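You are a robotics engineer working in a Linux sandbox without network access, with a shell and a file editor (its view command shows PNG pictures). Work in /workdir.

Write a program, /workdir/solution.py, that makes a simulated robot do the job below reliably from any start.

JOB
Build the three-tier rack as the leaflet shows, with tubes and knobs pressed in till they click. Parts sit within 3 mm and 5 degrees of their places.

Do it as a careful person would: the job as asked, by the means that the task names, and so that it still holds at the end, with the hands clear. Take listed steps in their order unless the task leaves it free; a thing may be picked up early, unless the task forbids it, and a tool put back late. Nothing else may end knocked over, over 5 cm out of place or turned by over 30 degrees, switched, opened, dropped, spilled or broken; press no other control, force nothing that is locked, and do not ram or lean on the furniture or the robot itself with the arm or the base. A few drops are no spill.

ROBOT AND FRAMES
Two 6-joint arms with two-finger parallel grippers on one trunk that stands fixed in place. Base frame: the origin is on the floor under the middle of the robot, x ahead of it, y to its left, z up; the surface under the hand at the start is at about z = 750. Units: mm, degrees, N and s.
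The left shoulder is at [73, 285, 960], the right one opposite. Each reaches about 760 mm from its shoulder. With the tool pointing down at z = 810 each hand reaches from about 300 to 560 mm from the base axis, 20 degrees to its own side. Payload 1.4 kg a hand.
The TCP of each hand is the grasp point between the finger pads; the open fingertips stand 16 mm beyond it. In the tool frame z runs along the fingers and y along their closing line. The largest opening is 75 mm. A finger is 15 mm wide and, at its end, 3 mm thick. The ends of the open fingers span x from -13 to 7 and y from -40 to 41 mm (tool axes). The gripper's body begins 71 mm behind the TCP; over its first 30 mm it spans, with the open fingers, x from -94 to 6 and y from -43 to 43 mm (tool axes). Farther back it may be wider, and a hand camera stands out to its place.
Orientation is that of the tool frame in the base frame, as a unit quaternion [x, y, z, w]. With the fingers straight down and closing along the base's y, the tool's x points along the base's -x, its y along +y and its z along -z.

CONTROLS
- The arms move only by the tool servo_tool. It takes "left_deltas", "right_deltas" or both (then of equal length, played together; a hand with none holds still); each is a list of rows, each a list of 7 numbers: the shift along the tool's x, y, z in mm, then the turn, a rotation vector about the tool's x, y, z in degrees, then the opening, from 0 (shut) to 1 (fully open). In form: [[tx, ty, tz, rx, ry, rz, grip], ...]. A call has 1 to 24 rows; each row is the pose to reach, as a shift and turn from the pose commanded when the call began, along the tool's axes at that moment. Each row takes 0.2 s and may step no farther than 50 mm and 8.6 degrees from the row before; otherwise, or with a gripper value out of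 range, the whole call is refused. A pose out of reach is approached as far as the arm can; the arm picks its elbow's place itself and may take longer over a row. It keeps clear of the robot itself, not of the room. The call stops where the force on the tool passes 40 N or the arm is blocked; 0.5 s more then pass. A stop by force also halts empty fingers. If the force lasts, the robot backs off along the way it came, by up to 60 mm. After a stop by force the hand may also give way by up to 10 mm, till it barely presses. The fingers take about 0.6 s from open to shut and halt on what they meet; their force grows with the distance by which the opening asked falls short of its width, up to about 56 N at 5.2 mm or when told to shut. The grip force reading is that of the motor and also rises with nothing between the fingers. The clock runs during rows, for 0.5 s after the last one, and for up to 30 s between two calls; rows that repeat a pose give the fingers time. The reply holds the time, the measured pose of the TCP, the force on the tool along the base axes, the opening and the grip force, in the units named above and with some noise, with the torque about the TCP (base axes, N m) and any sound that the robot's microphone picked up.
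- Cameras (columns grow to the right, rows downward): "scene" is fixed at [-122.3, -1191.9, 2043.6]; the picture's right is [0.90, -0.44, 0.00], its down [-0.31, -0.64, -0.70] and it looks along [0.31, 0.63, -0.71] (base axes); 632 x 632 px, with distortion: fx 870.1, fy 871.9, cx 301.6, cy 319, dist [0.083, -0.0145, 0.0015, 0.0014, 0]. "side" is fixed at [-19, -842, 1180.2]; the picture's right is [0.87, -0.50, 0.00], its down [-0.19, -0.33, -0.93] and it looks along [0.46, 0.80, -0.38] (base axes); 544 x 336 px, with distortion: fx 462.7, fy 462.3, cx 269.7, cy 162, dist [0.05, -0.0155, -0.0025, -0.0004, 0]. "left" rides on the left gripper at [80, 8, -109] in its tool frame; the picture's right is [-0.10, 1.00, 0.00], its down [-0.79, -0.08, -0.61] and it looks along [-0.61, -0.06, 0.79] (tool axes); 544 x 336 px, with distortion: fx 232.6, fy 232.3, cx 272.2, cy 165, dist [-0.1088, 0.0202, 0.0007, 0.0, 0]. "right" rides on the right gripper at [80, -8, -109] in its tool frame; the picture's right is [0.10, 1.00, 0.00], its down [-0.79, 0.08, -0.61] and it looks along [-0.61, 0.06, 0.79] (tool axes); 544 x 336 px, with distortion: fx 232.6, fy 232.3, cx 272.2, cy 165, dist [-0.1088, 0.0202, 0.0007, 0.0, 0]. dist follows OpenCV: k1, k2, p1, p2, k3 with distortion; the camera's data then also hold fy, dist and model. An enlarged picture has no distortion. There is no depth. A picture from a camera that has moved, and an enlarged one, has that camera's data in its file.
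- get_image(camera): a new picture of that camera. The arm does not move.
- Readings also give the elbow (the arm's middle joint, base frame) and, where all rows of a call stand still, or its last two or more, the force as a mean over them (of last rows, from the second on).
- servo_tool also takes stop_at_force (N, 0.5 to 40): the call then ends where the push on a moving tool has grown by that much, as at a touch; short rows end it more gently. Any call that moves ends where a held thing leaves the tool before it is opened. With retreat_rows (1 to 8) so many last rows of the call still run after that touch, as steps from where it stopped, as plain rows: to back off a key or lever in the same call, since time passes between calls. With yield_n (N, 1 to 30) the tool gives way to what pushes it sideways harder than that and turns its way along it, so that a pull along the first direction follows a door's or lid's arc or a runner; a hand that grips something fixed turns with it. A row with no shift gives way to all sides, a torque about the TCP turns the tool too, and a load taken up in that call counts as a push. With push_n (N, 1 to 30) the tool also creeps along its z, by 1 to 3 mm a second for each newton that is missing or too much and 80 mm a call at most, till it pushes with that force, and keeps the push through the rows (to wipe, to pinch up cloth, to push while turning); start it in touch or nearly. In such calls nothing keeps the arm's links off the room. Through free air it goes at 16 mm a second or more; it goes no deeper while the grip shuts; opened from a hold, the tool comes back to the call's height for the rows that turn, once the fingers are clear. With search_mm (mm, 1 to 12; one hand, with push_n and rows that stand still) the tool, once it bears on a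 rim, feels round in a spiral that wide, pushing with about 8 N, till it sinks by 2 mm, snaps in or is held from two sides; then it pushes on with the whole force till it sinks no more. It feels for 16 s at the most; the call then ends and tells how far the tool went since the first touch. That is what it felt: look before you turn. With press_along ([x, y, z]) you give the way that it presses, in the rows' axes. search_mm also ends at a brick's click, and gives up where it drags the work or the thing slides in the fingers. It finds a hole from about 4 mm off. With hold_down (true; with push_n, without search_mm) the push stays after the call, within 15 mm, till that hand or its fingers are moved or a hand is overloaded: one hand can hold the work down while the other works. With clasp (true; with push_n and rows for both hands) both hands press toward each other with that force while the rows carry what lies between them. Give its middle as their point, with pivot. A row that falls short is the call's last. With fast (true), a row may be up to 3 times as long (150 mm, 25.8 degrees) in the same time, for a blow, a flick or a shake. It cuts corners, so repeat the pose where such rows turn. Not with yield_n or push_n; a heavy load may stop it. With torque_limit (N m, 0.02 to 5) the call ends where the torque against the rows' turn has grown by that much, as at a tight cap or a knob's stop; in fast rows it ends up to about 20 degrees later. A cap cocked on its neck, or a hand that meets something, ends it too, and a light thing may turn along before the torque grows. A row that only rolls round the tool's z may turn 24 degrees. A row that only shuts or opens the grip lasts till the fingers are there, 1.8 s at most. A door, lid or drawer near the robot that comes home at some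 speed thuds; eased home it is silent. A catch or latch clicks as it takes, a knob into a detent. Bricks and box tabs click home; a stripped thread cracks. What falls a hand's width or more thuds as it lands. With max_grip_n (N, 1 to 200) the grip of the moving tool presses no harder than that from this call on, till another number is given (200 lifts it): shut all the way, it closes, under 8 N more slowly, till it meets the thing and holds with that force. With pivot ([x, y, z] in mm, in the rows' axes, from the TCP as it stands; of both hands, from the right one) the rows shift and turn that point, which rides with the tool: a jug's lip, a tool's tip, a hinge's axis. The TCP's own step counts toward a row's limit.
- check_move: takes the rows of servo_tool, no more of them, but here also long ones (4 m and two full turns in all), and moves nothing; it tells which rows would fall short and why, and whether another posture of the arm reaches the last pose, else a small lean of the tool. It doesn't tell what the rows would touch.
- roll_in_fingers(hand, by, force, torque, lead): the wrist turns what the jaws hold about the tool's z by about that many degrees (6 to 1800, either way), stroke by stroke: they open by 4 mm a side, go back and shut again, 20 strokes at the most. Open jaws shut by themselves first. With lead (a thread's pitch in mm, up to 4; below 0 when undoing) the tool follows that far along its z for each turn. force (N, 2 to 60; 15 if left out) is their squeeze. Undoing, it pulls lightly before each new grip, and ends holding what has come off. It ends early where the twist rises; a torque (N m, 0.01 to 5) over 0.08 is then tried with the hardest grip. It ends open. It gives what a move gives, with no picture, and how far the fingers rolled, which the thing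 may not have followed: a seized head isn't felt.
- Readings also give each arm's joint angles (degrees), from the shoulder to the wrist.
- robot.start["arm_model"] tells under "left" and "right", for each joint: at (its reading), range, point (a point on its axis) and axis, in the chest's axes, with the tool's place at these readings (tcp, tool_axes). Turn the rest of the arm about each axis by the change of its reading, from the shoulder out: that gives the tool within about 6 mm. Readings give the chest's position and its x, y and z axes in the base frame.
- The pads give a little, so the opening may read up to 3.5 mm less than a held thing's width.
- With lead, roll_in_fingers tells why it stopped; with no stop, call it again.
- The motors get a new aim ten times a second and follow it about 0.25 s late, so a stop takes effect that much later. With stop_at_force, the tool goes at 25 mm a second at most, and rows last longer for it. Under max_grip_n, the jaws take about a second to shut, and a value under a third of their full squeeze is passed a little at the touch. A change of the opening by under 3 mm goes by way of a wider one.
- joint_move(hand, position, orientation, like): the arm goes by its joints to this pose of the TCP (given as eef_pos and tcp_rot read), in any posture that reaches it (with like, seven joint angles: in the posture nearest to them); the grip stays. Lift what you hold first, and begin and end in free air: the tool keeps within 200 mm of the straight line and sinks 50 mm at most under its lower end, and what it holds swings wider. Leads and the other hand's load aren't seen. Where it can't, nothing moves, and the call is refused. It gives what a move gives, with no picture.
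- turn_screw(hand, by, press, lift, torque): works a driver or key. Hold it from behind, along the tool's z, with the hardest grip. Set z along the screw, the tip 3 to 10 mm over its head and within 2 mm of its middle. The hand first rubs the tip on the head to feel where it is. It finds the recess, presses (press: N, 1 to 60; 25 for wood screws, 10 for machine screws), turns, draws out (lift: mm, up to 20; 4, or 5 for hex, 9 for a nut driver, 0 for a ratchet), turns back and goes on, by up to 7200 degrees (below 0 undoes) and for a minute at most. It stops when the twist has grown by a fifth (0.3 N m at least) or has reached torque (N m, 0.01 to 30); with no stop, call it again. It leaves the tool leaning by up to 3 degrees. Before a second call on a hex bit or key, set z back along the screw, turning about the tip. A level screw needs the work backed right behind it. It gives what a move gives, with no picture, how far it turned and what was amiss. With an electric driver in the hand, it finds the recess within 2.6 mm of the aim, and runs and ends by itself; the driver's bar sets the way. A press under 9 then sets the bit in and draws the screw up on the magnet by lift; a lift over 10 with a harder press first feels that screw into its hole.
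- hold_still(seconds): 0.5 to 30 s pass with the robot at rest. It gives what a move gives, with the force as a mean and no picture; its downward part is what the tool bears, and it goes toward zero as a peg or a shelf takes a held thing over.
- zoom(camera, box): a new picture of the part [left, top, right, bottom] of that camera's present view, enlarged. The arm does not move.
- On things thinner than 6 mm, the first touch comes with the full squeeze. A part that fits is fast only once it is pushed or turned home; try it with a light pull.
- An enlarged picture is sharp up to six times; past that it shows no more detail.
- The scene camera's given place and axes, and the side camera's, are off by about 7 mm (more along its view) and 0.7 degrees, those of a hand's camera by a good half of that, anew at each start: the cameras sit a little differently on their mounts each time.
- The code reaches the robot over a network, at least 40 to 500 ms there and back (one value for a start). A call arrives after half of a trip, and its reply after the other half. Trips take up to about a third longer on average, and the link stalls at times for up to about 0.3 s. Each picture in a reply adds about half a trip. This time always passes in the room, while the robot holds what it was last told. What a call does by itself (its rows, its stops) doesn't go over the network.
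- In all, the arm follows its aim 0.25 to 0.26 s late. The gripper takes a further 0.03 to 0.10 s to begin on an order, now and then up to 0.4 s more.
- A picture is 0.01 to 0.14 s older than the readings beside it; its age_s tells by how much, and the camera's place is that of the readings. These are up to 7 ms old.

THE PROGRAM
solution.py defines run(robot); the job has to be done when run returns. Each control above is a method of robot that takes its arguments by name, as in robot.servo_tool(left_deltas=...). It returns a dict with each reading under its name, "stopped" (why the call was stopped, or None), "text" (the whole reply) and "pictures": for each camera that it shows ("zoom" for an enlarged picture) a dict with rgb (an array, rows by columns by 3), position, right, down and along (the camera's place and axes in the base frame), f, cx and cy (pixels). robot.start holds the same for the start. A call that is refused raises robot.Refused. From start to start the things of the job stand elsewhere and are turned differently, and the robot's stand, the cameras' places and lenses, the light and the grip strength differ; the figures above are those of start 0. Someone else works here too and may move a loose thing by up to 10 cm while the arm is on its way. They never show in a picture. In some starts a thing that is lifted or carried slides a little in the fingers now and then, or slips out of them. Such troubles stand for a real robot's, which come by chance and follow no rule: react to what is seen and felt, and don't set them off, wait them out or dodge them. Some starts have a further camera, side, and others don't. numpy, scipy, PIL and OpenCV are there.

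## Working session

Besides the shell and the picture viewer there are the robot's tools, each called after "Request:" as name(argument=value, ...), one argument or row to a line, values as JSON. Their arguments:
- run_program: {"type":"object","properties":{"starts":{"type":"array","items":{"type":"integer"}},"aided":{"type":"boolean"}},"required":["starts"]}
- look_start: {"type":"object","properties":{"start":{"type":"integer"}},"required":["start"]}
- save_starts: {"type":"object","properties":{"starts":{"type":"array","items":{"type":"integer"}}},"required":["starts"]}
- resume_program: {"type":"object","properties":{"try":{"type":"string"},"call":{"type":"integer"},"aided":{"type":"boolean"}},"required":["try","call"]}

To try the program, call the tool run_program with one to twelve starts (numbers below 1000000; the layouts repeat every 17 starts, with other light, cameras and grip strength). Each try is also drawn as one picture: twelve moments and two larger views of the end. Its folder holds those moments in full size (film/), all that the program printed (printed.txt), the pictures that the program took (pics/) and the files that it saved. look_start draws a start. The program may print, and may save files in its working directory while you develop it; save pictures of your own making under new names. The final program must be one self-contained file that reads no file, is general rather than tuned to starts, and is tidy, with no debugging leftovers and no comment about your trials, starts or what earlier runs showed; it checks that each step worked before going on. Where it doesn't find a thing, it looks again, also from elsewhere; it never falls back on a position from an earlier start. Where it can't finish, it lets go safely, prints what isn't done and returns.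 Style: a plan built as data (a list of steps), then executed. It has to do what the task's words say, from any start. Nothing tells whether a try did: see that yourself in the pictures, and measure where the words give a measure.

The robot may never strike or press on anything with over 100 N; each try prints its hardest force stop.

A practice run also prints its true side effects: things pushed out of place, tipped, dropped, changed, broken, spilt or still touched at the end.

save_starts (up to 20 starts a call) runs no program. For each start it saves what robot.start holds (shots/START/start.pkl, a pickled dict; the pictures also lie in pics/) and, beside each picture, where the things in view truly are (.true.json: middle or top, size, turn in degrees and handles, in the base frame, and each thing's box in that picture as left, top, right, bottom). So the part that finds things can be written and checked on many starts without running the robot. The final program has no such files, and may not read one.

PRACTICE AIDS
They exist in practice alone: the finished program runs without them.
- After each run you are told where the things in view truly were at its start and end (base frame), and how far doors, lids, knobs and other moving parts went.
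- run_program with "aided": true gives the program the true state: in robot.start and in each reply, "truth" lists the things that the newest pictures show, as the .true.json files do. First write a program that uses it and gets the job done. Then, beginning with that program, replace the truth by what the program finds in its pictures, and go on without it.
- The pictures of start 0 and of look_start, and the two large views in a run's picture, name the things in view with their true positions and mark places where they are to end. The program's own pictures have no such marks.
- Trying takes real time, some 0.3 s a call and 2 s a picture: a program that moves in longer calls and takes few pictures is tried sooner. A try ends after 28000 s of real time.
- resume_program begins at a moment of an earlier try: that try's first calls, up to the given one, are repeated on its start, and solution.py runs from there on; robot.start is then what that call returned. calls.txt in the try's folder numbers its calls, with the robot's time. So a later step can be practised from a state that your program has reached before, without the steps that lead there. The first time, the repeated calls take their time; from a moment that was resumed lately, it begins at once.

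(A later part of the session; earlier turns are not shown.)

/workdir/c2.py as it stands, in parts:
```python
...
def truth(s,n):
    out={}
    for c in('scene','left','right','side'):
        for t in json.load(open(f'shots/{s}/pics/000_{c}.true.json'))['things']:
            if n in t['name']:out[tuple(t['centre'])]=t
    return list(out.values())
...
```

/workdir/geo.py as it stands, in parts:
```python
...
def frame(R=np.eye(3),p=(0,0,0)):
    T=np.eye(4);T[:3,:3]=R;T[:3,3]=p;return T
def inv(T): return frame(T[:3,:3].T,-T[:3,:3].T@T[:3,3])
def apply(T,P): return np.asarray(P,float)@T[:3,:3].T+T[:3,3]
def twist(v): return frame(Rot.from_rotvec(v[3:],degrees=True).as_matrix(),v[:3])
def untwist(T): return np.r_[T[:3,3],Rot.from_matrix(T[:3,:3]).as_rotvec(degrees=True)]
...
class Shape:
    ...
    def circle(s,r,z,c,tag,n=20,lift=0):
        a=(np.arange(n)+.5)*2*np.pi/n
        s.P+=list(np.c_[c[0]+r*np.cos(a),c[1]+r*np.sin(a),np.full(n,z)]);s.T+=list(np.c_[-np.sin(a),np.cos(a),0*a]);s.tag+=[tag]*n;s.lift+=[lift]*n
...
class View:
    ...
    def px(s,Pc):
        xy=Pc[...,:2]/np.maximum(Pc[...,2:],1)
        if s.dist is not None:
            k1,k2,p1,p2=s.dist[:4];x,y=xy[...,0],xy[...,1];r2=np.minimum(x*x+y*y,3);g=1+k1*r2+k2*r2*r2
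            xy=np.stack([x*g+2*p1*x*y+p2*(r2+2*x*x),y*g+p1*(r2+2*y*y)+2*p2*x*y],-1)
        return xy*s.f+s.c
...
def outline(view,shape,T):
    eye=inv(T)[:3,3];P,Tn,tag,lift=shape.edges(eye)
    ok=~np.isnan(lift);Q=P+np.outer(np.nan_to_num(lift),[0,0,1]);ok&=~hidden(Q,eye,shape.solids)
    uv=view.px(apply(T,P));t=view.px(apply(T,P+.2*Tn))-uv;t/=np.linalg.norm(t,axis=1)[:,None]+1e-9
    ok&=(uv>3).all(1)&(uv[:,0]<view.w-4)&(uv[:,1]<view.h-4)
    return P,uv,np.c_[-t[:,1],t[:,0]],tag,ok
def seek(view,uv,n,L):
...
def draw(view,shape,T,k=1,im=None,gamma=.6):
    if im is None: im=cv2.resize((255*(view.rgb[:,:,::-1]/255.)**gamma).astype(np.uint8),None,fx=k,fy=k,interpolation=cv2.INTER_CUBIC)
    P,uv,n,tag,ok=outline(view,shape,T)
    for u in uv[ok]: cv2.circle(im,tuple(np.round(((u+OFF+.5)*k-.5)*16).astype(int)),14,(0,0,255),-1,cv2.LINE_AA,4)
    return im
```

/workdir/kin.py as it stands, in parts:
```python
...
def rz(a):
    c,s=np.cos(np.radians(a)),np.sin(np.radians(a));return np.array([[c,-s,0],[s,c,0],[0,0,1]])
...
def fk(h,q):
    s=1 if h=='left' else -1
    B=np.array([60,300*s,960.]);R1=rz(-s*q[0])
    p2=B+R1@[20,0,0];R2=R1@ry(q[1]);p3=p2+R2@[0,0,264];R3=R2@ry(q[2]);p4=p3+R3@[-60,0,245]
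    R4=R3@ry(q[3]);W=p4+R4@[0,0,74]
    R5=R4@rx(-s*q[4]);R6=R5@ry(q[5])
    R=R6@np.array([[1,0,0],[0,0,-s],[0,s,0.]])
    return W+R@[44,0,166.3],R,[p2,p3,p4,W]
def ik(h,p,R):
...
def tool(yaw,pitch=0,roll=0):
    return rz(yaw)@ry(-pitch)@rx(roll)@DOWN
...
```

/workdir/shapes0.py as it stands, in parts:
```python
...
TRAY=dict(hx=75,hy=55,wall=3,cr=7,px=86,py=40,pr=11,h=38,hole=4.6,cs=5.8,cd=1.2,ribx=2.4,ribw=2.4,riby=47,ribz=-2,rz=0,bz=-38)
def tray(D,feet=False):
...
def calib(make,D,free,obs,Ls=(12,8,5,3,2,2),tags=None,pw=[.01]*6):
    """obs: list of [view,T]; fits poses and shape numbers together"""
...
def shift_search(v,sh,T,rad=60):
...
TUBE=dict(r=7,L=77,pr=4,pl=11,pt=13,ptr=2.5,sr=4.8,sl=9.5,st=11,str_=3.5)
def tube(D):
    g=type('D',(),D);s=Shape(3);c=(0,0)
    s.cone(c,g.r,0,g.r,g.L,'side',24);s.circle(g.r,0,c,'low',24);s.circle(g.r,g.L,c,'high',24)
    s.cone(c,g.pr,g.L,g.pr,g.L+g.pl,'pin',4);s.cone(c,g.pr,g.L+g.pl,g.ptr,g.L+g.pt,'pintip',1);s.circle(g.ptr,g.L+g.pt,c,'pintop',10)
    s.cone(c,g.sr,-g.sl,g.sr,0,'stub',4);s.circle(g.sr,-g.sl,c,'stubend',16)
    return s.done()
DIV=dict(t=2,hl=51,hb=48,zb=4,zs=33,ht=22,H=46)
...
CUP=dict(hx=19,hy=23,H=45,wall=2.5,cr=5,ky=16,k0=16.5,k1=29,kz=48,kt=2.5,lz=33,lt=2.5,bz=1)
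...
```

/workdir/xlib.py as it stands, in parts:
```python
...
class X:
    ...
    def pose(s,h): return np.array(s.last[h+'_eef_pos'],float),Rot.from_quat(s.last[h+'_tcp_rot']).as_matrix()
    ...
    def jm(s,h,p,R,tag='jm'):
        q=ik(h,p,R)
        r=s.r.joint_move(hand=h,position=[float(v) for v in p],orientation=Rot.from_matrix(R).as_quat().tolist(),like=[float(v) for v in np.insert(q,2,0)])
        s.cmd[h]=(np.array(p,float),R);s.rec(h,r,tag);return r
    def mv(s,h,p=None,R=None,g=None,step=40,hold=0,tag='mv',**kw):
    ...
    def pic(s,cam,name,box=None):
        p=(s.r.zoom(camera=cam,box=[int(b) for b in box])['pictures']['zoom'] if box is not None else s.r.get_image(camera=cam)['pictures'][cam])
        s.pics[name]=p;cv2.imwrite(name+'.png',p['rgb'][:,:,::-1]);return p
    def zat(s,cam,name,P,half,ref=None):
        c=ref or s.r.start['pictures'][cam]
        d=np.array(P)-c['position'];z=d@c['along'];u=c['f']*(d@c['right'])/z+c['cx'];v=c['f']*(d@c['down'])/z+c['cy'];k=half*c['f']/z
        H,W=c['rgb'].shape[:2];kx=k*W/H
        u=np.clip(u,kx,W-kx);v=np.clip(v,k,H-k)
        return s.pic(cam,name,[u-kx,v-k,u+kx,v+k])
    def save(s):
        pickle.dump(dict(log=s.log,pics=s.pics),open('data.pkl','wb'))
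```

View /workdir/v/a.png

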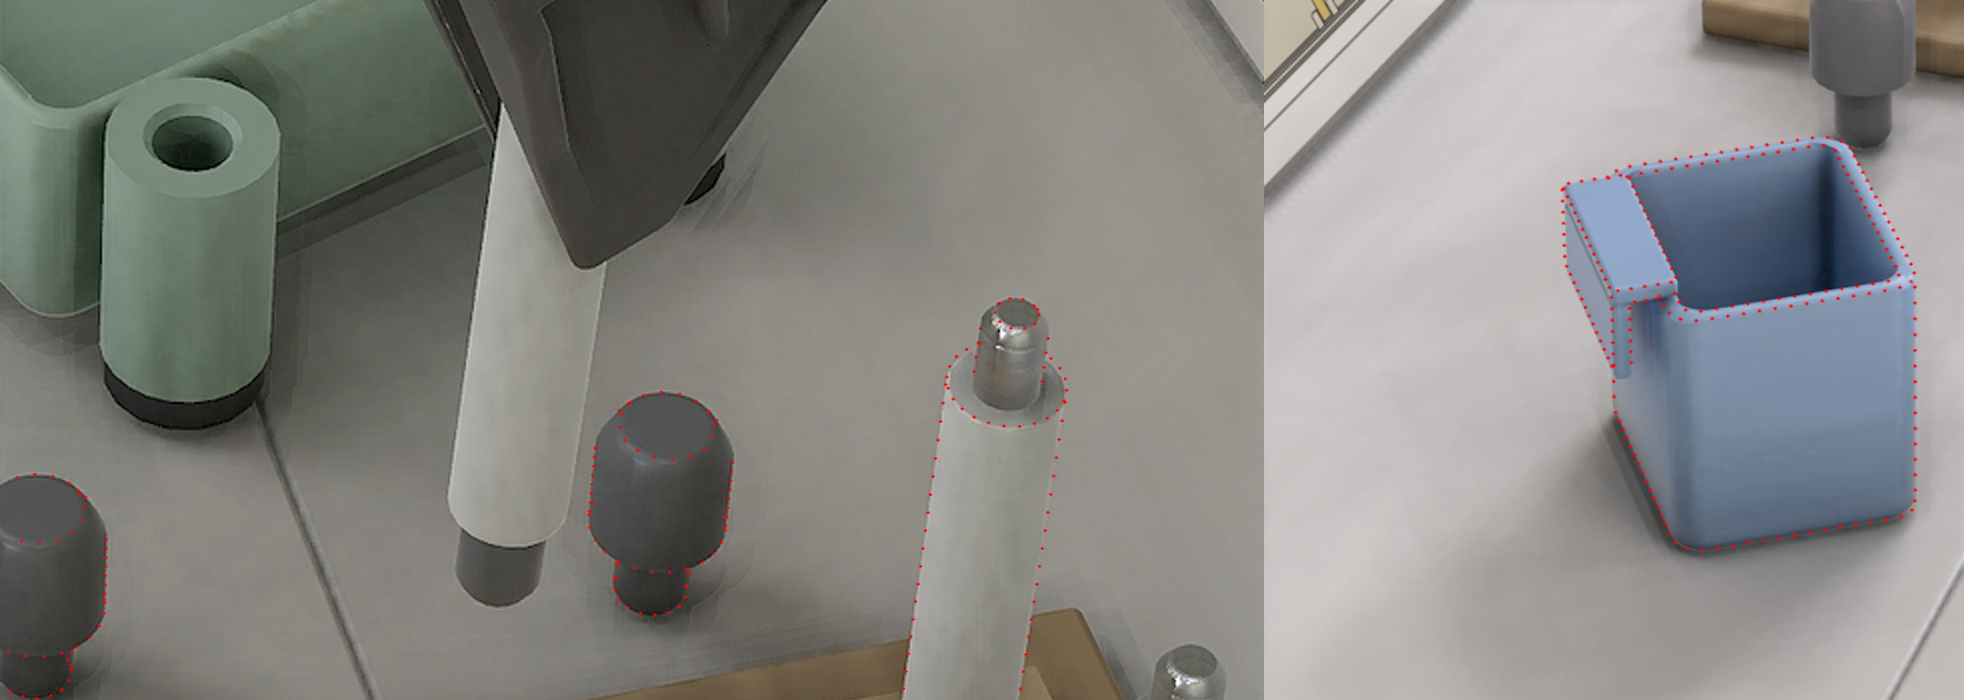

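```bash
cd /workdir; cat >> shapes0.py <<'E'
TUBE.update(L=75,pl=9.8,pt=12,ptr=2.4,sr=4.9,sl=13)
CUP.update(hx=20,H=44.7,wall=2.5,cr=4.6,k0=17.4,k1=28,kz=47.9,kt=2.6,lz=33.2,lt=2.7,bz=1.2)
DIV.update(t=1.8,zs=32,hb=48.1,zb=4.2)
E
cat > c4.py <<'E'
from c2 import *
from kin import *
import io,contextlib
np.set_printoptions(precision=1,suppress=True,linewidth=200,sign=' ')
sh=tray(TRAY);out={}
for s in(4,13):
    d=pickle.load(open(f'runs/007_start{s}/data.pkl','rb'))
    for k,p in d['pics'].items():
        if 'r' not in p:continue
        h=p['r']['h'];t=truth(s,'green' if h=='right' else 'cream')[0];W=frame(rz(t['yaw']),[*t['centre'][:2],796])
        v=View(p);T=shift_search(v,sh,inv(v.T)@W,36);obs=[[v,T]]
        with contextlib.redirect_stdout(io.StringIO()):calib(lambda D:sh,{},[],obs,(8,6,4,4,3,3,2,2,1.5,1.5),pw=[.1]*6)
        T=obs[0][1];P,uv,n,tag,ok=outline(v,sh,T);off,st=seek(v,uv,n,3);q=np.mean((np.abs(off[ok])<.7)&(st[ok]>.02))
        r=p['r']['r'];tcp=frame(Rot.from_quat(r[h+'_tcp_rot']).as_matrix(),r[h+'_eef_pos']);C=inv(tcp)@v.T
        true=W@inv(T)@inv(C);qq=np.array(r[h+'_joint angles'])[[0,1,3,4,5,6]]
        e=Rot.from_matrix(true[:3,:3]@tcp[:3,:3].T).as_rotvec(degrees=True)
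        qt=ik(h,true[:3,3],true[:3,:3])
        out[s,k]=dict(h=h,q=qq,true=true,tcp=tcp,qual=q,n=ok.sum(),cmd=p['r']['cmd'])
        if s==4 or 0:print(s,k.ljust(9),'%.2f'%q,qq.round().astype(int),'dp',true[:3,3]-tcp[:3,3],'dr',e,'dq',None if qt is None else qt-qq)
print(C.round(3).tolist())
pickle.dump(out,open('armerr.pkl','wb'))
E
python3 c4.py
```

```text
4 right0    0.62 [ 34  24  86  37  96   0] dp [-4.6  1.2 -1.7] dr [ 1.5  1.8  0.7] dq [-0.5 -0.2  0.3  0.7 -2.5  0.3]
4 right0a   0.62 [ 34  25  84  37  96   0] dp [-3.9 -0.6 -2.1] dr [ 1.7  1.8  0.7] dq [-0.8 -0.3  0.6  0.3 -2.8  0.2]
4 right0b   0.63 [ 34  26  84  37  97   0] dp [-3.1 -0.9 -2.4] dr [ 1.5  1.9  0.5] dq [-0.8  0.   0.2  0.7 -2.6  0.2]
4 right1    0.67 [  39   32   73   52  106   26] dp [-3.3  0.6 -2.2] dr [ 1.9  1.5 -0. ] dq [-0.5 -0.5  1.  -0.4 -2.3  0.5]
4 right2    0.61 [  44   34   55   72  112   54] dp [-0.3  4.3 -1.3] dr [ 1.6  1.9 -0.6] dq [-0.4  1.4 -2.4  1.6 -2.2  0.9]
4 right3    0.65 [  36   37   60   61  100   39] dp [ 2.   0.6  0.7] dr [ 1.8  2.4 -0.2] dq [-1.1  1.8 -3.4  2.5 -3.1  0.3]
4 right3a   0.65 [  35   37   61   61  100   39] dp [ 0.1  2.2 -0.2] dr [ 1.6  2.2 -0.2] dq [-0.7  1.5 -2.4  1.9 -2.7  0.4]
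4 right3b   0.63 [  35   39   60   61  100   39] dp [ 1.2  3.3 -1. ] dr [ 1.5  2.6 -0.2] dq [-0.7  2.7 -4.5  3.2 -2.7  0.4]
4 right4    0.59 [ 27  44  60  60  64 -49] dp [-4.  -3.7  0.6] dr [ 1.2  1.9 -0.1] dq [-0.8 -0.2  0.4  0.9 -2.1 -0.2]
4 right5    0.62 [ 28  30  78  45  77 -16] dp [-3.4 -3.1  0.2] dr [ 1.8  1.7  0.4] dq [-1.1 -0.4  0.5  0.5 -2.8 -0.2]
4 right6    0.46 [ 33  43  63  54  89 -25] dp [-8.9  1.2 -5.4] dr [ 1.6  0.3 -1.3] dq [ 0.3 -2.4  5.3 -3.5 -0.9  1.9]
4 right6a   0.68 [ 33  43  62  55  89 -25] dp [-2.9 -2.8 -1.2] dr [ 1.4  2.3 -0.3] dq [-1.   0.3 -0.7  1.5 -2.5  0.1]
4 right6b   0.67 [ 33  44  62  55  90 -25] dp [-3.7 -2.9 -2.9] dr [ 1.5  2.2 -0.5] dq [-0.9 -0.   0.5  0.6 -2.5  0.3]
4 right7    0.65 [ 34  40  71  43  94   0] dp [-3.1 -1.9 -2.7] dr [ 1.7  1.8  0.1] dq [-0.8 -0.3  0.8  0.1 -2.4  0.3]
4 right8    0.64 [ 28  23  68  67  81 -21] dp [-3.7  0.1  1.4] dr [ 1.5  1.8 -0.1] dq [-0.7  0.4 -0.9  1.4 -2.2  0.3]
4 right9    0.65 [  43   29   78   45  112   44] dp [-2.5  1.7 -2.9] dr [ 1.6  1.5  0.3] dq [-0.5 -0.1  0.5 -0.3 -2.4  0.3]
4 right9a   0.66 [  43   29   78   45  112   44] dp [-2.4  1.7 -2.8] dr [ 1.5  1.5  0.3] dq [-0.4 -0.1  0.5 -0.3 -2.2  0.2]
4 right9b   0.65 [  43   30   79   44  112   44] dp [-2.3  2.1 -3.6] dr [ 1.5  1.5  0.2] dq [-0.4  0.1  0.3 -0.2 -2.2  0.4]
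4 right10   0.65 [ 30  47  49  68  86 -37] dp [-3.5 -1.5 -2.2] dr [ 1.5  2.  -0.5] dq [-0.7  0.2 -0.1  1.  -2.3  0.3]
4 right11   0.69 [  42   36   64   61  110   26] dp [-2.6  0.7 -3.5] dr [ 1.8  2.1  0. ] dq [-0.7 -0.   0.4  0.  -2.9  0.3]
4 right12   0.64 [ 28  50  46  70  68 -54] dp [-4.  -5.   1.6] dr [ 1.   1.4 -0.5] dq [-0.8 -1.1  1.7  0.1 -1.5  0. ]
4 right12a  0.59 [ 28  52  45  72  68 -54] dp [-3.8 -4.1 -0.4] dr [ 1.2  1.8 -0.4] dq [-0.8 -0.5  1.   0.4 -1.9 -0. ]
4 right12b  0.60 [ 28  52  46  71  68 -54] dp [-3.5 -4.2 -1.6] dr [ 1.2  2.  -0.4] dq [-0.9 -0.3  1.2  0.3 -2.1 -0.1]
4 right13   0.67 [  36   41   70   48  101   11] dp [-2.3  0.1 -3. ] dr [ 1.6  2.2 -0.2] dq [-0.7  0.6 -0.8  1.1 -2.6  0.4]
4 left0     0.65 [  4  15 106  48  80 -40] dp [-2.6  0.7 -3.3] dr [-0.6  0.1  2.6] dq [-0.4 -0.3  1.2 -1.1 -0.1  2.4]
4 left0a    0.64 [  4  15 106  48  80 -40] dp [-2.8  0.9 -3.3] dr [-0.6  0.1  2.6] dq [-0.4 -0.4  1.4 -1.4 -0.2  2.3]
4 left0b    0.63 [  4  16 106  47  80 -41] dp [-2.5  1.1 -3.8] dr [-0.7  0.2  2.5] dq [-0.6 -0.3  1.3 -1.3 -0.4  2. ]
4 left1     0.61 [   1   14  100   60   85   40] dp [ 2.4 -0.9 -4.1] dr [-0.  -0.2  2.3] dq [ 0.1  0.1  0.9 -1.3  0.2  2.2]
4 left2     0.63 [  2  18 100  56  78 -54] dp [-1.3  1.8 -3.9] dr [-0.7  0.9  2.5] dq [-0.6  0.6  0.2 -0.2 -0.5  1.9]
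4 left3     0.48 [  12    1  122   41  106   62] dp [ 6.4 -2.5 -5.7] dr [ 1.5 -0.1  3. ] dq [ 1.4  2.5 -1.3  0.3  2.6  4. ]
4 left3a    0.62 [  13    0  122   42  106   63] dp [ 4.6  3.1 -2.4] dr [-0.5 -0.5  2.3] dq [-0.9  0.6  0.1 -1.   0.   1.6]
4 left3b    0.62 [  12    1  122   40  106   62] dp [ 4.8  2.9 -3. ] dr [-0.4 -0.5  2.3] dq [-0.7  0.8 -0.1 -0.9  0.3  1.8]
4 left4     0.62 [  3 -16 110  64  87  14] dp [ 3.2 -1.4 -3.4] dr [-0.8  0.4  2.3] dq [-0.   0.7  0.4 -0.8  0.2  2.4]
4 left5     0.60 [ 20 -22 111  67  99  34] dp [ 3.8  1.1 -2.9] dr [-0.9  0.   2.1] dq [-0.9  0.3  0.6 -1.  -0.3  1.5]
4 left6     0.64 [ 15  -8 129  26 102  25] dp [ 2.8 -0.8 -3.2] dr [-1.2 -0.2  1.8] dq [-0.2  0.8  0.2 -1.  -0.1  1.9]
4 left6a    0.44 [ 15  -7 129  26 102  25] dp [ 0.5  8.4  0.6] dr [-3.3  0.5 -0.8] dq [-4.  -0.7  0.6 -0.5 -5.3 -2.3]
4 left6b    0.68 [ 14  -6 130  25 103  24] dp [ 3.2  0.8 -3.4] dr [-1.1 -0.3  2. ] dq [-0.5  0.8  0.3 -1.2 -0.1  1.8]
4 left7     0.64 [ -2  -5 111  58  79 -37] dp [-0.6 -1.1 -3.8] dr [-0.9  0.6  2.2] dq [-0.3  0.3  0.5 -0.7 -0.3  2.2]
4 left8     0.38 [  20   13   90   80  107   81] dp [ 28.5   7.7  19.6] dr [-0.6  7.6  2. ] dq [ -4.2  13.1 -21.1  14.4  -2.6  -2.6]
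4 left9     0.66 [  6   7  97  67  91  17] dp [ 2.1 -0.6 -3.7] dr [-0.3 -0.1  2.3] dq [-0.2  0.3  0.5 -0.9 -0.   2.2]
4 left9a    0.66 [  6   7  98  67  91  17] dp [ 2.  -0.7 -4. ] dr [-0.3  0.   2.3] dq [-0.2  0.3  0.4 -0.8 -0.   2.2]
4 left9b    0.65 [  5   7  98  66  91  16] dp [ 2.4  0.2 -4. ] dr [-0.2 -0.1  2.5] dq [-0.3  0.3  0.6 -1.   0.2  2.4]
4 left10    0.61 [  5  21  99  63  86 -62] dp [-1.8  0.5 -3.1] dr [-0.1  0.4  2.3] dq [-0.3  0.3  0.3 -0.4 -0.3  2. ]
4 left11    0.65 [ 11  17 104  57  92 -14] dp [-0.3  0.7 -3.9] dr [-0.1 -0.1  2.6] dq [-0.5  0.3  0.6 -0.9  0.1  2.1]
4 left12    0.62 [  0 -14 110  64  83 -36] dp [ 0.6 -0.4 -3.7] dr [-1.1  0.6  2.2] dq [-0.5  0.5  0.4 -0.6 -0.5  2. ]
4 left12a   0.60 [  0 -14 110  66  83 -36] dp [ 0.4 -1.6 -3.4] dr [-0.8  0.8  2.3] dq [ 0.   0.6  0.3 -0.5 -0.   2.5]
4 left12b   0.63 [ -1 -14 111  64  82 -37] dp [ 0.1  0.8 -3.7] dr [-1.2  0.6  2.4] dq [-0.8  0.5  0.3 -0.4 -0.6  1.8]
4 left13    0.59 [ 14  17  84  80  97  42] dp [ 2.8  0.1 -5.2] dr [ 0.5 -1.1  2.6] dq [ 0.  -0.2  1.3 -1.7  0.7  2.6]
[[-0.098, -0.787, -0.609, 79.671], [0.995, -0.078, -0.06, 6.845], [-0.0, -0.612, 0.791, -109.126], [0.0, 0.0, 0.0, 1.0]]
```

```bash
cd /workdir; cat > c5.py <<'E'
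from geo import *
from kin import *
import pickle
from scipy.optimize import least_squares
np.set_printoptions(precision=2,suppress=True,linewidth=200,sign=' ')
D=pickle.load(open('armerr.pkl','rb'))
def F(h,q):
    p,R,_=fk(h,q);return frame(R,p)
def lever(h,q):
    p,R,(p2,p3,p4,W)=fk(h,q);m=[(1.2,(p2+p3)/2),(1.0,(p3+p4)/2),(.45,(p4+W)/2),(1.1,W+R@[10,0,65])]
    J=np.array([[ (fk(h,q+np.eye(6)[i]*.1)[k] if k==0 else 0) for i in range(6)] for k in (0,)])
    def U(q):
        p,R,(p2,p3,p4,W)=fk(h,q);return 9.81e-3*(1.2*(p2+p3)[2]/2+1.0*(p3+p4)[2]/2+.45*(p4+W)[2]/2+1.1*(W+R@[10,0,65])[2])
    return np.array([-(U(q+np.eye(6)[i]*.1)-U(q))/np.radians(.1) for i in range(6)])
for s in(4,13):
  for h in('right','left'):
    E=[(k,e) for (ss,k),e in D.items() if ss==s and e['h']==h and e['qual']>.55]
    for k,e in E:e['qr']=ik(h,e['tcp'][:3,3],e['tcp'][:3,:3]);e['g']=lever(h,e['qr']);e['lag']=e['qr']-ik(h,*e['cmd'])
    for mode in range(3):
        def res(x,pr=True):
            r=[]
            for k,e in E:
                q=e['qr']+x[:6]+(mode>0)*x[18:24]*e['g']+(mode>1)*x[24:30]*np.clip(e['lag']/.4,-1,1)
                c=frame(p=(450,100,796));M=c@twist(x[12:18])@inv(c)
                d=untwist(inv(M@e['true'])@F(h,q)@twist(x[6:12]));r.append(d/[.5,.5,.5,.2,.2,.2])
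            if not pr:return np.array(r)*[.5,.5,.5,.2,.2,.2]
            return np.r_[np.ravel(r),x[:6]/2,x[6:9]/3,x[9:12]/.4,x[12:15]/.4,x[15:18]/[.03,.03,.4],x[18:24]/.3,x[24:30]/.3]
        x=least_squares(res,np.zeros(30),loss='soft_l1').x
        print(s,h,len(E),'mode',mode,'rms',np.sqrt((res(x,False)**2).mean(0)),'off',x[:6],'cam',x[6:12],*(['flex',x[18:24]] if mode==1 else ['play',x[24:]] if mode==2 else []))
E
python3 c5.py
```

```text
4 right 23 mode 0 rms [ 1.05  0.95  0.79  0.22  0.31  0.13] off [-0.95  0.4   0.28 -0.19 -2.04  0.14] cam [ 0.69  3.63 -3.73 -0.56  0.29 -0.03]
4 right 23 mode 1 rms [ 1.06  0.96  0.69  0.21  0.29  0.14] off [-1.   -0.9  -0.62 -0.12 -2.16  0.32] cam [ 0.92  3.8  -3.2  -0.35  0.32 -0.02] flex [ 0.    0.1   0.22 -0.23  0.08 -0.01]
4 right 23 mode 2 rms [ 1.06  0.94  0.53  0.2   0.3   0.15] off [-0.99 -0.45 -0.38 -0.18 -2.14  0.27] cam [ 0.8   3.77 -3.73 -0.38  0.29 -0.02] play [ 0.12  0.06  0.   -0.02  0.05  0.05]
4 left 21 mode 0 rms [ 0.85  0.68  0.4   0.17  0.25  0.14] off [-0.49  0.15  0.27 -0.13  0.08  2.34] cam [-0.16 -1.98  2.12  0.15 -0.34 -0.04]
4 left 21 mode 1 rms [ 0.88  0.66  0.4   0.17  0.22  0.13] off [-0.47  0.35  0.51 -0.12  0.11  2.32] cam [-0.1  -1.96  2.39  0.19 -0.35 -0.04] flex [ 0.   -0.03 -0.07  0.17 -0.15  0.02]
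4 left 21 mode 2 rms [ 0.61  0.56  0.27  0.16  0.22  0.09] off [-0.42  0.35  0.66 -0.1   0.13  2.34] cam [-0.22 -1.89  2.4   0.18 -0.37 -0.04] play [ 0.21  0.04  0.06  0.05  0.02  0.05]
13 right 22 mode 0 rms [ 0.93  1.18  1.25  0.39  0.24  0.12] off [-0.37  0.11  0.46  0.33 -0.5   0.49] cam [ 0.39  0.04  1.34 -0.26 -0.07  0.02]
13 right 22 mode 1 rms [ 0.95  1.16  1.22  0.39  0.22  0.13] off [-0.35  0.38 -0.91  0.48 -0.47  0.54] cam [ 0.46  0.12  1.75 -0.27 -0.08  0.02] flex [ 0.   -0.02  0.21  0.01 -0.09 -0.01]
13 right 22 mode 2 rms [ 0.87  1.15  1.17  0.39  0.24  0.12] off [-0.36  0.33 -0.81  0.49 -0.48  0.46] cam [ 0.52  0.07  1.5  -0.3  -0.09  0.02] play [ 0.06  0.06 -0.01  0.06 -0.03  0.03]
13 left 20 mode 0 rms [ 0.49  1.23  0.64  0.46  0.3   0.15] off [ 0.43  0.89 -0.55  2.62 -0.3  -1.01] cam [-5.49 -5.38  7.15 -0.15 -0.33  0.07]
13 left 20 mode 1 rms [ 0.53  1.21  0.6   0.41  0.2   0.17] off [ 0.48  2.31 -1.56  2.85 -0.23 -1.35] cam [-5.82 -5.33  8.81  0.05 -0.35  0.08] flex [-0.   -0.14  0.01  0.47 -0.01 -0.01]
13 left 20 mode 2 rms [ 0.57  1.08  0.5   0.42  0.21  0.09] off [ 0.59  2.5  -1.6   2.82 -0.2  -1.31] cam [-5.81 -5.24  8.15  0.06 -0.38  0.08] play [ 0.2   0.05  0.05  0.04  0.05 -0.01]
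```

```bash
cd /workdir
cat > an2.py <<'E'
import pickle,sys
from kin import *
np.set_printoptions(precision=2,suppress=True,linewidth=200,sign=' ')
def jac(h,q):
    p,R,_=fk(h,q);J=np.zeros((6,6))
    for i in range(6):
        p2,R2,_=fk(h,q+np.eye(6)[i]*.01);J[:3,i]=(p2-p)/1000/np.radians(.01);J[3:,i]=Rot.from_matrix(R2@R.T).as_rotvec()/np.radians(.01)
    return J
if __name__=='__main__':
 for run in sys.argv[1:]:
  d=pickle.load(open(run+'/data.pkl','rb'))
  for h in('left','right'):
    E=[];T=[]
    for e in d['log']:
        if e['h']!=h:continue
        r=e['r'];q=np.array(r[h+'_joint angles'])[[0,1,3,4,5,6]];qc=ik(h,*e['cmd'])
        if qc is None or qc[2]<45 or r[h+'_opening']<20:continue
        T.append(jac(h,q).T@np.r_[r[h+'_force'],r[h+'_wrist_torque']]);E.append(np.radians(q-qc))
    E,T=np.array(E),np.array(T)
    print(run,h,len(E),'K',(E*T).sum(0)/(E*E).sum(0),'corr',np.array([np.corrcoef(E[:,i],T[:,i])[0,1] for i in range(6)]),'|e|',np.degrees(np.median(np.abs(E),0)),'mean',np.degrees(E.mean(0)))
E
python3 an2.py runs/005_start13 runs/007_start4 runs/007_start13
```

```text
runs/005_start13 left 67 K [ 22.49 -26.1  100.18 -49.21  -2.31   8.11] corr [ 0.44 -0.64  0.85 -0.45 -0.12  0.42] |e| [ 0.25  0.55  0.52  0.33  0.37  0.23] mean [-0.05  0.06  0.12 -0.06 -0.02 -0.01]
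runs/005_start13 right 2 K [-21.81 -29.45  53.91 -75.98 -12.49  14.41] corr [ 1. -1.  1. -1. -1.  1.] |e| [ 0.2   1.16  1.29  0.77  0.25  0.3 ] mean [-0.2  -0.2   0.69 -0.44 -0.25 -0.1 ]
runs/007_start4 left 35 K [34.26 -0.18 93.24  5.67 -7.27  8.1 ] corr [ 0.63 -0.01  0.83  0.07 -0.31  0.58] |e| [ 0.25  0.57  0.59  0.44  0.32  0.53] mean [-0.    0.1  -0.1   0.06  0.    0.12]
runs/007_start4 right 40 K [ 29.75 -40.13 105.04 -78.25   0.01  10.38] corr [ 0.26 -0.58  0.84 -0.54  0.    0.44] |e| [ 0.12  0.79  0.71  0.51  0.41  0.41] mean [-0.03 -0.15  0.17  0.   -0.08  0.05]
runs/007_start13 left 35 K [ 20.53 -26.68  97.53 -36.4   -4.28  11.57] corr [ 0.43 -0.61  0.89 -0.38 -0.25  0.44] |e| [ 0.26  0.67  0.65  0.51  0.28  0.29] mean [-0.04 -0.07  0.05  0.01 -0.1   0.02]
runs/007_start13 right 42 K [ 30.37 -24.62  81.74 -19.12  -1.23   8.19] corr [ 0.47 -0.44  0.74 -0.21 -0.07  0.4 ] |e| [ 0.18  0.52  0.58  0.45  0.31  0.34] mean [-0.02 -0.03  0.01  0.1  -0.01 -0.  ]
```

```bash
cd /workdir; cat > c6.py <<'E'
from shapes0 import *
import pickle
d=pickle.load(open('runs/005_start13/data.pkl','rb'))
L=d['log'];ims=[]
for i,k in((0,'h0'),(1,'h1'),(1,'gz1'),(2,'gz2')):
    r=L[1+i]['r'];tcp=frame(Rot.from_quat(r['right_tcp_rot']).as_matrix(),r['right_eef_pos']);v=View(d['pics'][k]);T=inv(v.T)@tcp;o=r['right_opening']/2
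    kk=3 if k[0]=='h' else 1.2
    im=cv2.resize((255*(v.rgb[:,:,::-1]/255.)**.55).astype(np.uint8),None,fx=kk,fy=kk,interpolation=cv2.INTER_CUBIC)
    for sg in(1,-1):
      if k[0]=='h': pts=[(7,sg*(o+y),z) for y in range(0,41,10) for z in(16,0,-10,-20,-30,-40,-50,-60,-70)]
      else: pts=[(x,sg*o,z) for x in (7,0,*range(-10,-91,-10)) for z in(16,0,-10,-20,-30,-40,-50,-60,-70) if sg==(1 if k=='gz1' else -1)]
      for p in pts:
        u=v.px(apply(T,p));cv2.circle(im,tuple(((u+.5)*kk).astype(int)),2,(0,0,255) if p[2] else (0,255,0),-1)
    ims.append(im[380:900,230:1400] if k=='h0' else im[380:900,640:990] if k=='h1' else im)
top=np.hstack(ims[:2]);bot=np.hstack(ims[2:]);cv2.imwrite('v/a.png',np.vstack([top[:,:bot.shape[1]],bot]))
E
python3 c6.py
```

```text
(no output)
```

View /workdir/v/a.png

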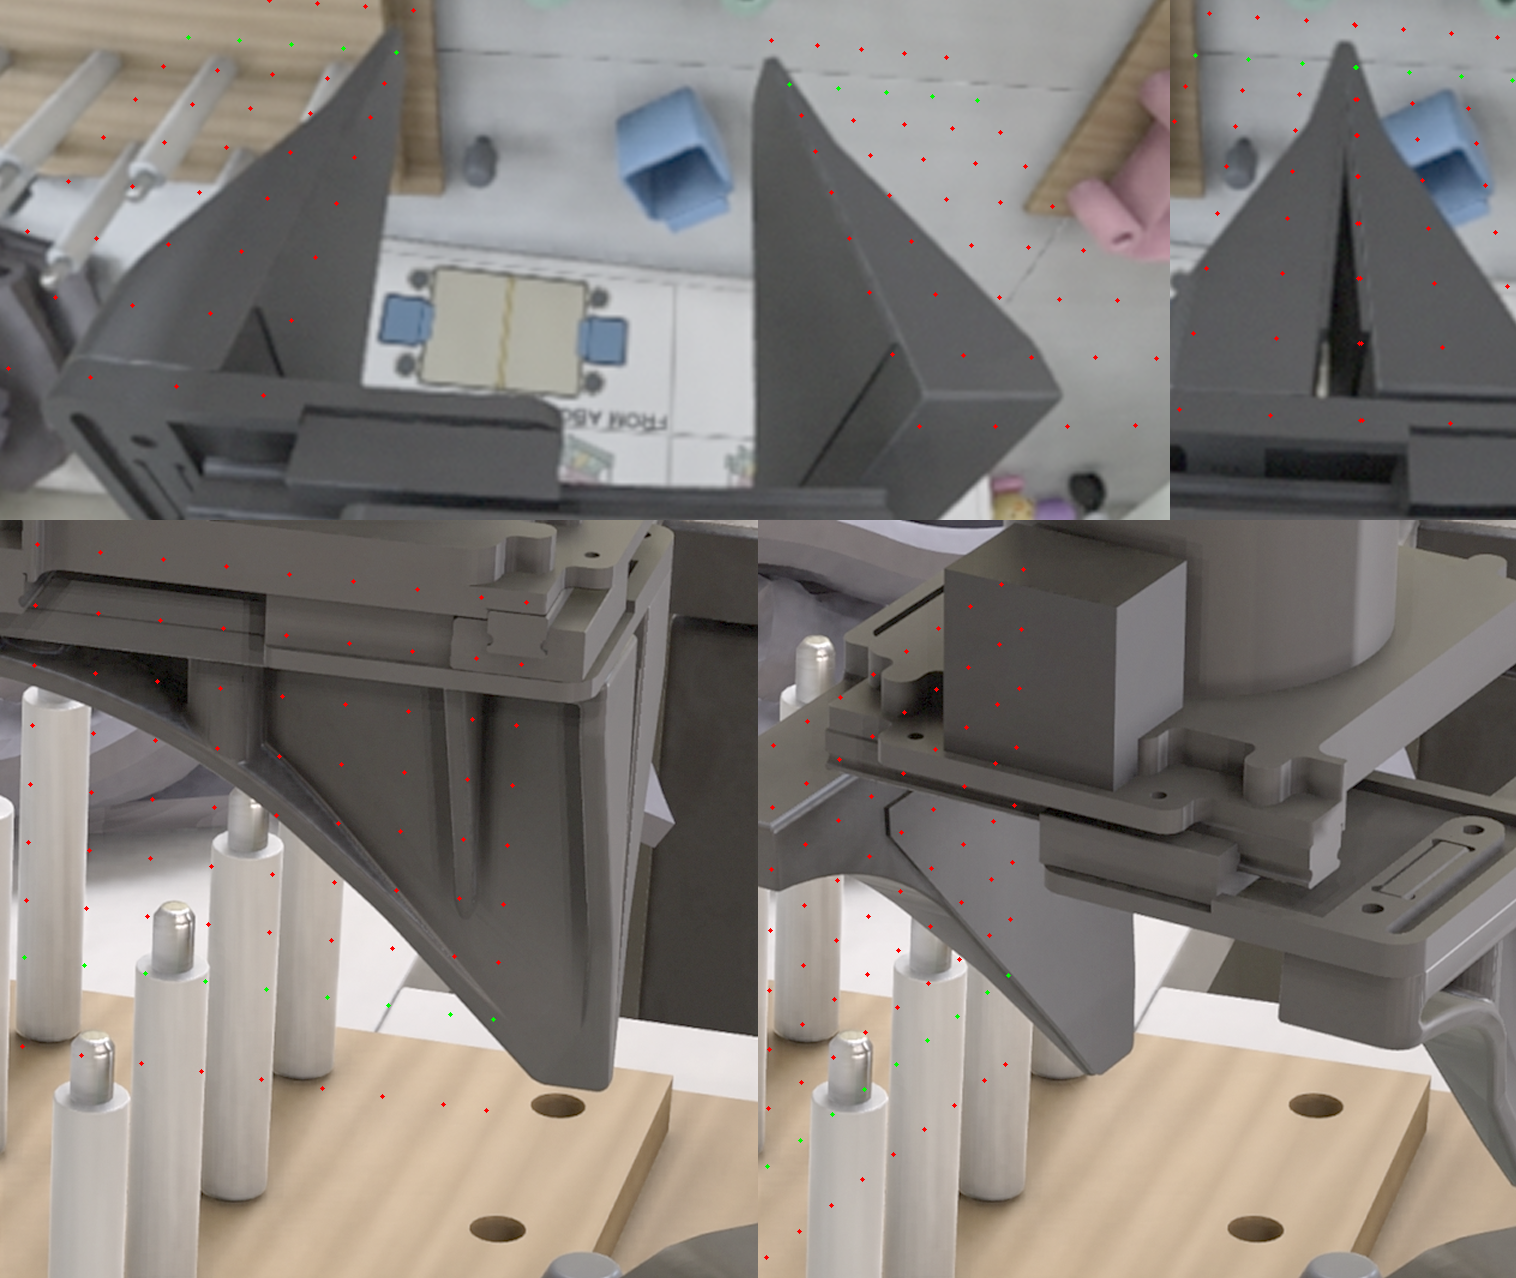

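```bash
cd /workdir; cat > mk.sh <<'E'
#!/bin/bash
(sed '/^if __name__/,$d' kin.py; cat geo.py shapes0.py xlib.py $1) | grep -v -e '^from kin' -e '^from geo' > solution.py
E
cat > e4.py <<'E'
import io,contextlib
def fit(v,sh,T,rad,Ls,pw,tags=None):
    obs=[[v,shift_search(v,sh,T,rad) if rad else T]]
    with contextlib.redirect_stdout(io.StringIO()):calib(lambda D:sh,{},[],obs,Ls,tags,pw)
    T=obs[0][1];P,uv,n,tag,ok=outline(v,sh,T);off,st=seek(v,uv,n,3)
    return T,np.mean((np.abs(off[ok])<.7)&(st[ok]>.02))
def run(robot):
    x=X(robot);np.set_printoptions(precision=1,suppress=True,linewidth=160,sign=' ');h='right'
    out=open('out.txt','w')
    def P(*a):print(*a,file=out,flush=True)
    def show(tag,r):
        p,R=x.pose(h);qc=ik(h,*x.cmd[h])
        P(tag,'%.1f'%r['time_s'],'p',p,'p-c',p-x.cmd[h][0],'dq',None if qc is None else x.q(h)-qc,'F',np.array(r.get(h+'_mean force',r[h+'_force'])),r[h+'_wrist_torque'],r['stopped'],{k:v for k,v in r.items() if not k.startswith(('left','right','chest','text','time','pict','truth','stopped'))})
    tr=robot.start['truth'];g=lambda n:[t for t in tr if n in t['name']]
    x.jm('left',[150,560,1000],tool(60,10))
    t=g('green')[0];W=frame(rz(t['yaw']),[*t['centre'][:2],796]);TR=tray(TRAY);TU=tube(TUBE)
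    head=lambda c:np.degrees(np.arctan2(c[1]+300,c[0]-60))
    # touch tests in the tray
    for pi in(5,30):
        c=W[:3,3]+[0,0,0];R=tool(head(c),pi)
        x.jm(h,c+[0,0,80],R);x.mv(h,g=1);x.pic(h,f'open{pi}',[172,100,372,224]);x.mv(h,c+[0,0,-5],g=0);x.pic(h,f'shut{pi}',[172,100,372,224])
        r=x.mv(h,c+[0,0,-45],step=3,stop_at_force=6);show('touch',r);x.pic(h,f'touch{pi}');x.pics[f'touch{pi}']['r']=x.log[-1]
        if pi==30:
            for k in range(4):show('deeper',x.mv(h,x.cmd[h][0]+[0,0,-4],hold=3))
        x.jm(h,c+[0,0,80],R)
    tubes=sorted([t['centre'] for t in g('tube')],key=lambda c:(round(c[0]/30),-c[1]))
    posts=sorted([np.array([a*85.5,b*39,0]) for a in(1,-1) for b in(1,-1)],key=lambda p:-np.hypot(*(apply(W,p)[:2]-[60,-300])))
    for i in range(3):
        c=np.array(tubes[i]);R=tool(head(c),25)
        x.jm(h,c+[0,0,150],R);x.mv(h,c+[0,0,70],R,.5);x.mv(h,c+[0,0,22]);x.mv(h,g=0)
        G=inv(frame(x.pose(h)[1],x.pose(h)[0]))@frame(p=c+[0,0,-36.5])
        x.mv(h,c+[0,0,130],step=15)
        hole=apply(W,posts[i]);R=tool(head(hole),25);p=hole+[0,0,22]-R@G[:3,3]
        x.jm(h,p+[0,0,70],R)
        for it in range(4):
            q=ik(h,p,R);s=np.sign(q-ik(h,p+[0,0,5],R));s[[0,4,5]]=1
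            qp=ik(h,p+[0,0,18],R);qp[[0,4,5]]-=1.2;p1,R1,_=fk(h,qp)
            x.mv(h,p1,R1);r=x.mv(h,p,R,step=7,hold=1)
            v=View(x.pic(h,f'hover{i}{it}',[110,0,434,200]));pr,Rr=x.pose(h);tcp=frame(Rr,pr)
            Tt,q1=fit(v,TR,inv(v.T)@W,45 if it==0 else 12,(10,8,6,4,3,2,2),[.1]*6)
            Tu,q2=fit(v,TU,inv(v.T)@tcp@G,30 if it==0 else 6,(8,6,4,3,2,2),[.3,.3,.3,1,1,1e4])
            G=inv(tcp)@v.T@Tu;W=v.T@Tt;rel=inv(Tt)@Tu;tip=apply(rel,[0,0,-14])-posts[i]
            cv2.imwrite(f'fit{i}{it}.png',draw(v,TU,Tu,2,draw(v,TR,Tt,2)))
            e=W[:3,:3]@(tip-[0,0,8]);ax=np.cross((v.T@Tu)[:3,2],W[:3,2])
            P('hover',i,it,'q %.2f %.2f'%(q1,q2),'err',e,'tilt',np.degrees(ax),'G',G[:3,3],'lag',x.q(h)-q)
            if it<3:
                dR=Rot.from_rotvec(ax).as_matrix();tp=p+R@apply(G,[0,0,-14]);R=dR@R;p=tp-e-R@apply(G,[0,0,-14])
        down=-W[:3,2]
        r=x.mv(h,p+down*30,step=3,stop_at_force=5);show('touch',r);x.pic(h,f'in{i}',[110,0,434,200])
        if i==0:
            x.cmd[h]=x.pose(h)
            for k in range(9):
                r=x.mv(h,x.cmd[h][0]+down*3,hold=2);show('push',r)
                if 'click' in r['text'] or r['stopped']:P(r['text'][:200]);break
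        else:
            for f in((8,14,20,27) if i==1 else (25,25)):
                r=x.mv(h,hold=12,push_n=f,press_along=(x.pose(h)[1].T@down).tolist());show(f'push_n{f}',r)
                if 'click' in r['text']:break
        x.pic(h,f'pressed{i}',[110,0,434,200]);x.zat('scene',f'spressed{i}',hole+[0,0,30],100)
        show('idle',x.mv(h,hold=2));show('open',x.mv(h,g=.45,hold=2));pr,Rr=x.pose(h)
        x.jm(h,pr+[0,0,80],Rr)
    x.save()
E
./mk.sh e4.py
```

```text
(no output)
```

Request:
run_program(
  starts=[13],
  aided=true,
)

```text
start 13: the program ran to its end; ended at 124 s after 111 calls; force stops 0; side effects: none; picture: runs/008_start13/film.png
truly, at the start (base frame, mm): green bottom tray middle [354.0, -37.0, 773.0], turned -178.0 degrees; pink middle tray middle [534.0, 339.0, 777.0], turned -92.0 degrees; cream top tray middle [394.0, 344.0, 777.0], turned -92.0 degrees; hanging cup middle [278.0, 79.0, 774.0], turned -92.0 degrees; hanging cup middle [545.0, -5.0, 774.0], turned 34.0 degrees; tray divider middle [345.0, -180.0, 781.0], turned -90.0 degrees; tray divider middle [345.0, -250.0, 781.0], turned -90.0 degrees; tray divider middle [345.0, -320.0, 781.0], turned -90.0 degrees; rack tube middle [560.0, -166.0, 808.0], turned 90.0 degrees; rack tube middle [560.0, -222.0, 808.0], turned 90.0 degrees; rack tube middle [560.0, -278.0, 808.0], turned 90.0 degrees; rack tube middle [560.0, -334.0, 808.0], turned 90.0 degrees; rack tube middle [505.0, -166.0, 808.0], turned 90.0 degrees; rack tube middle [505.0, -222.0, 808.0], turned 90.0 degrees; rack tube middle [505.0, -278.0, 808.0], turned 90.0 degrees; rack tube middle [505.0, -334.0, 808.0], turned 90.0 degrees
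truly, at the end (base frame, mm): green bottom tray middle [371.0, -61.0, 777.0], turned -161.0 degrees; pink middle tray middle [534.0, 339.0, 777.0], turned -92.0 degrees; cream top tray middle [394.0, 344.0, 777.0], turned -92.0 degrees; hanging cup middle [276.0, 96.0, 774.0], turned -94.0 degrees; hanging cup middle [545.0, -5.0, 774.0], turned 34.0 degrees; tray divider middle [345.0, -180.0, 781.0], turned -90.0 degrees; tray divider middle [345.0, -250.0, 781.0], turned -90.0 degrees; tray divider middle [345.0, -320.0, 781.0], turned -90.0 degrees; rack tube middle [559.0, -166.0, 808.0], turned 90.0 degrees; rack tube middle [560.0, -222.0, 808.0], turned 90.0 degrees; rack tube middle [560.0, -278.0, 808.0], turned 90.0 degrees; rack tube middle [560.0, -334.0, 808.0], turned 90.0 degrees; rack tube middle [501.0, 54.0, 757.0], turned -167.0 degrees; rack tube middle [467.0, -70.0, 833.0], turned 111.0 degrees; rack tube middle [316.0, 40.0, 757.0], turned 142.0 degrees; rack tube middle [505.0, -334.0, 808.0], turned 90.0 degrees
STOP stopped in row 12 (right hand): the force on the tool changed by as much as was asked; the commanded pose now lies on the row's line, as far along as the tool got
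STOP stopped in row 8 (right hand): the force on the tool changed by as much as was asked; the commanded pose now lies on the row's line, as far along as the tool got
STOP stopped in row 9 (right hand): the force on the tool changed by as much as was asked; the commanded pose now lies on the row's line, as far along as the tool got
STOP stopped in row 5 (right hand): the force on the tool changed by as much as was asked; the commanded pose now lies on the row's line, as far along as the tool got
```

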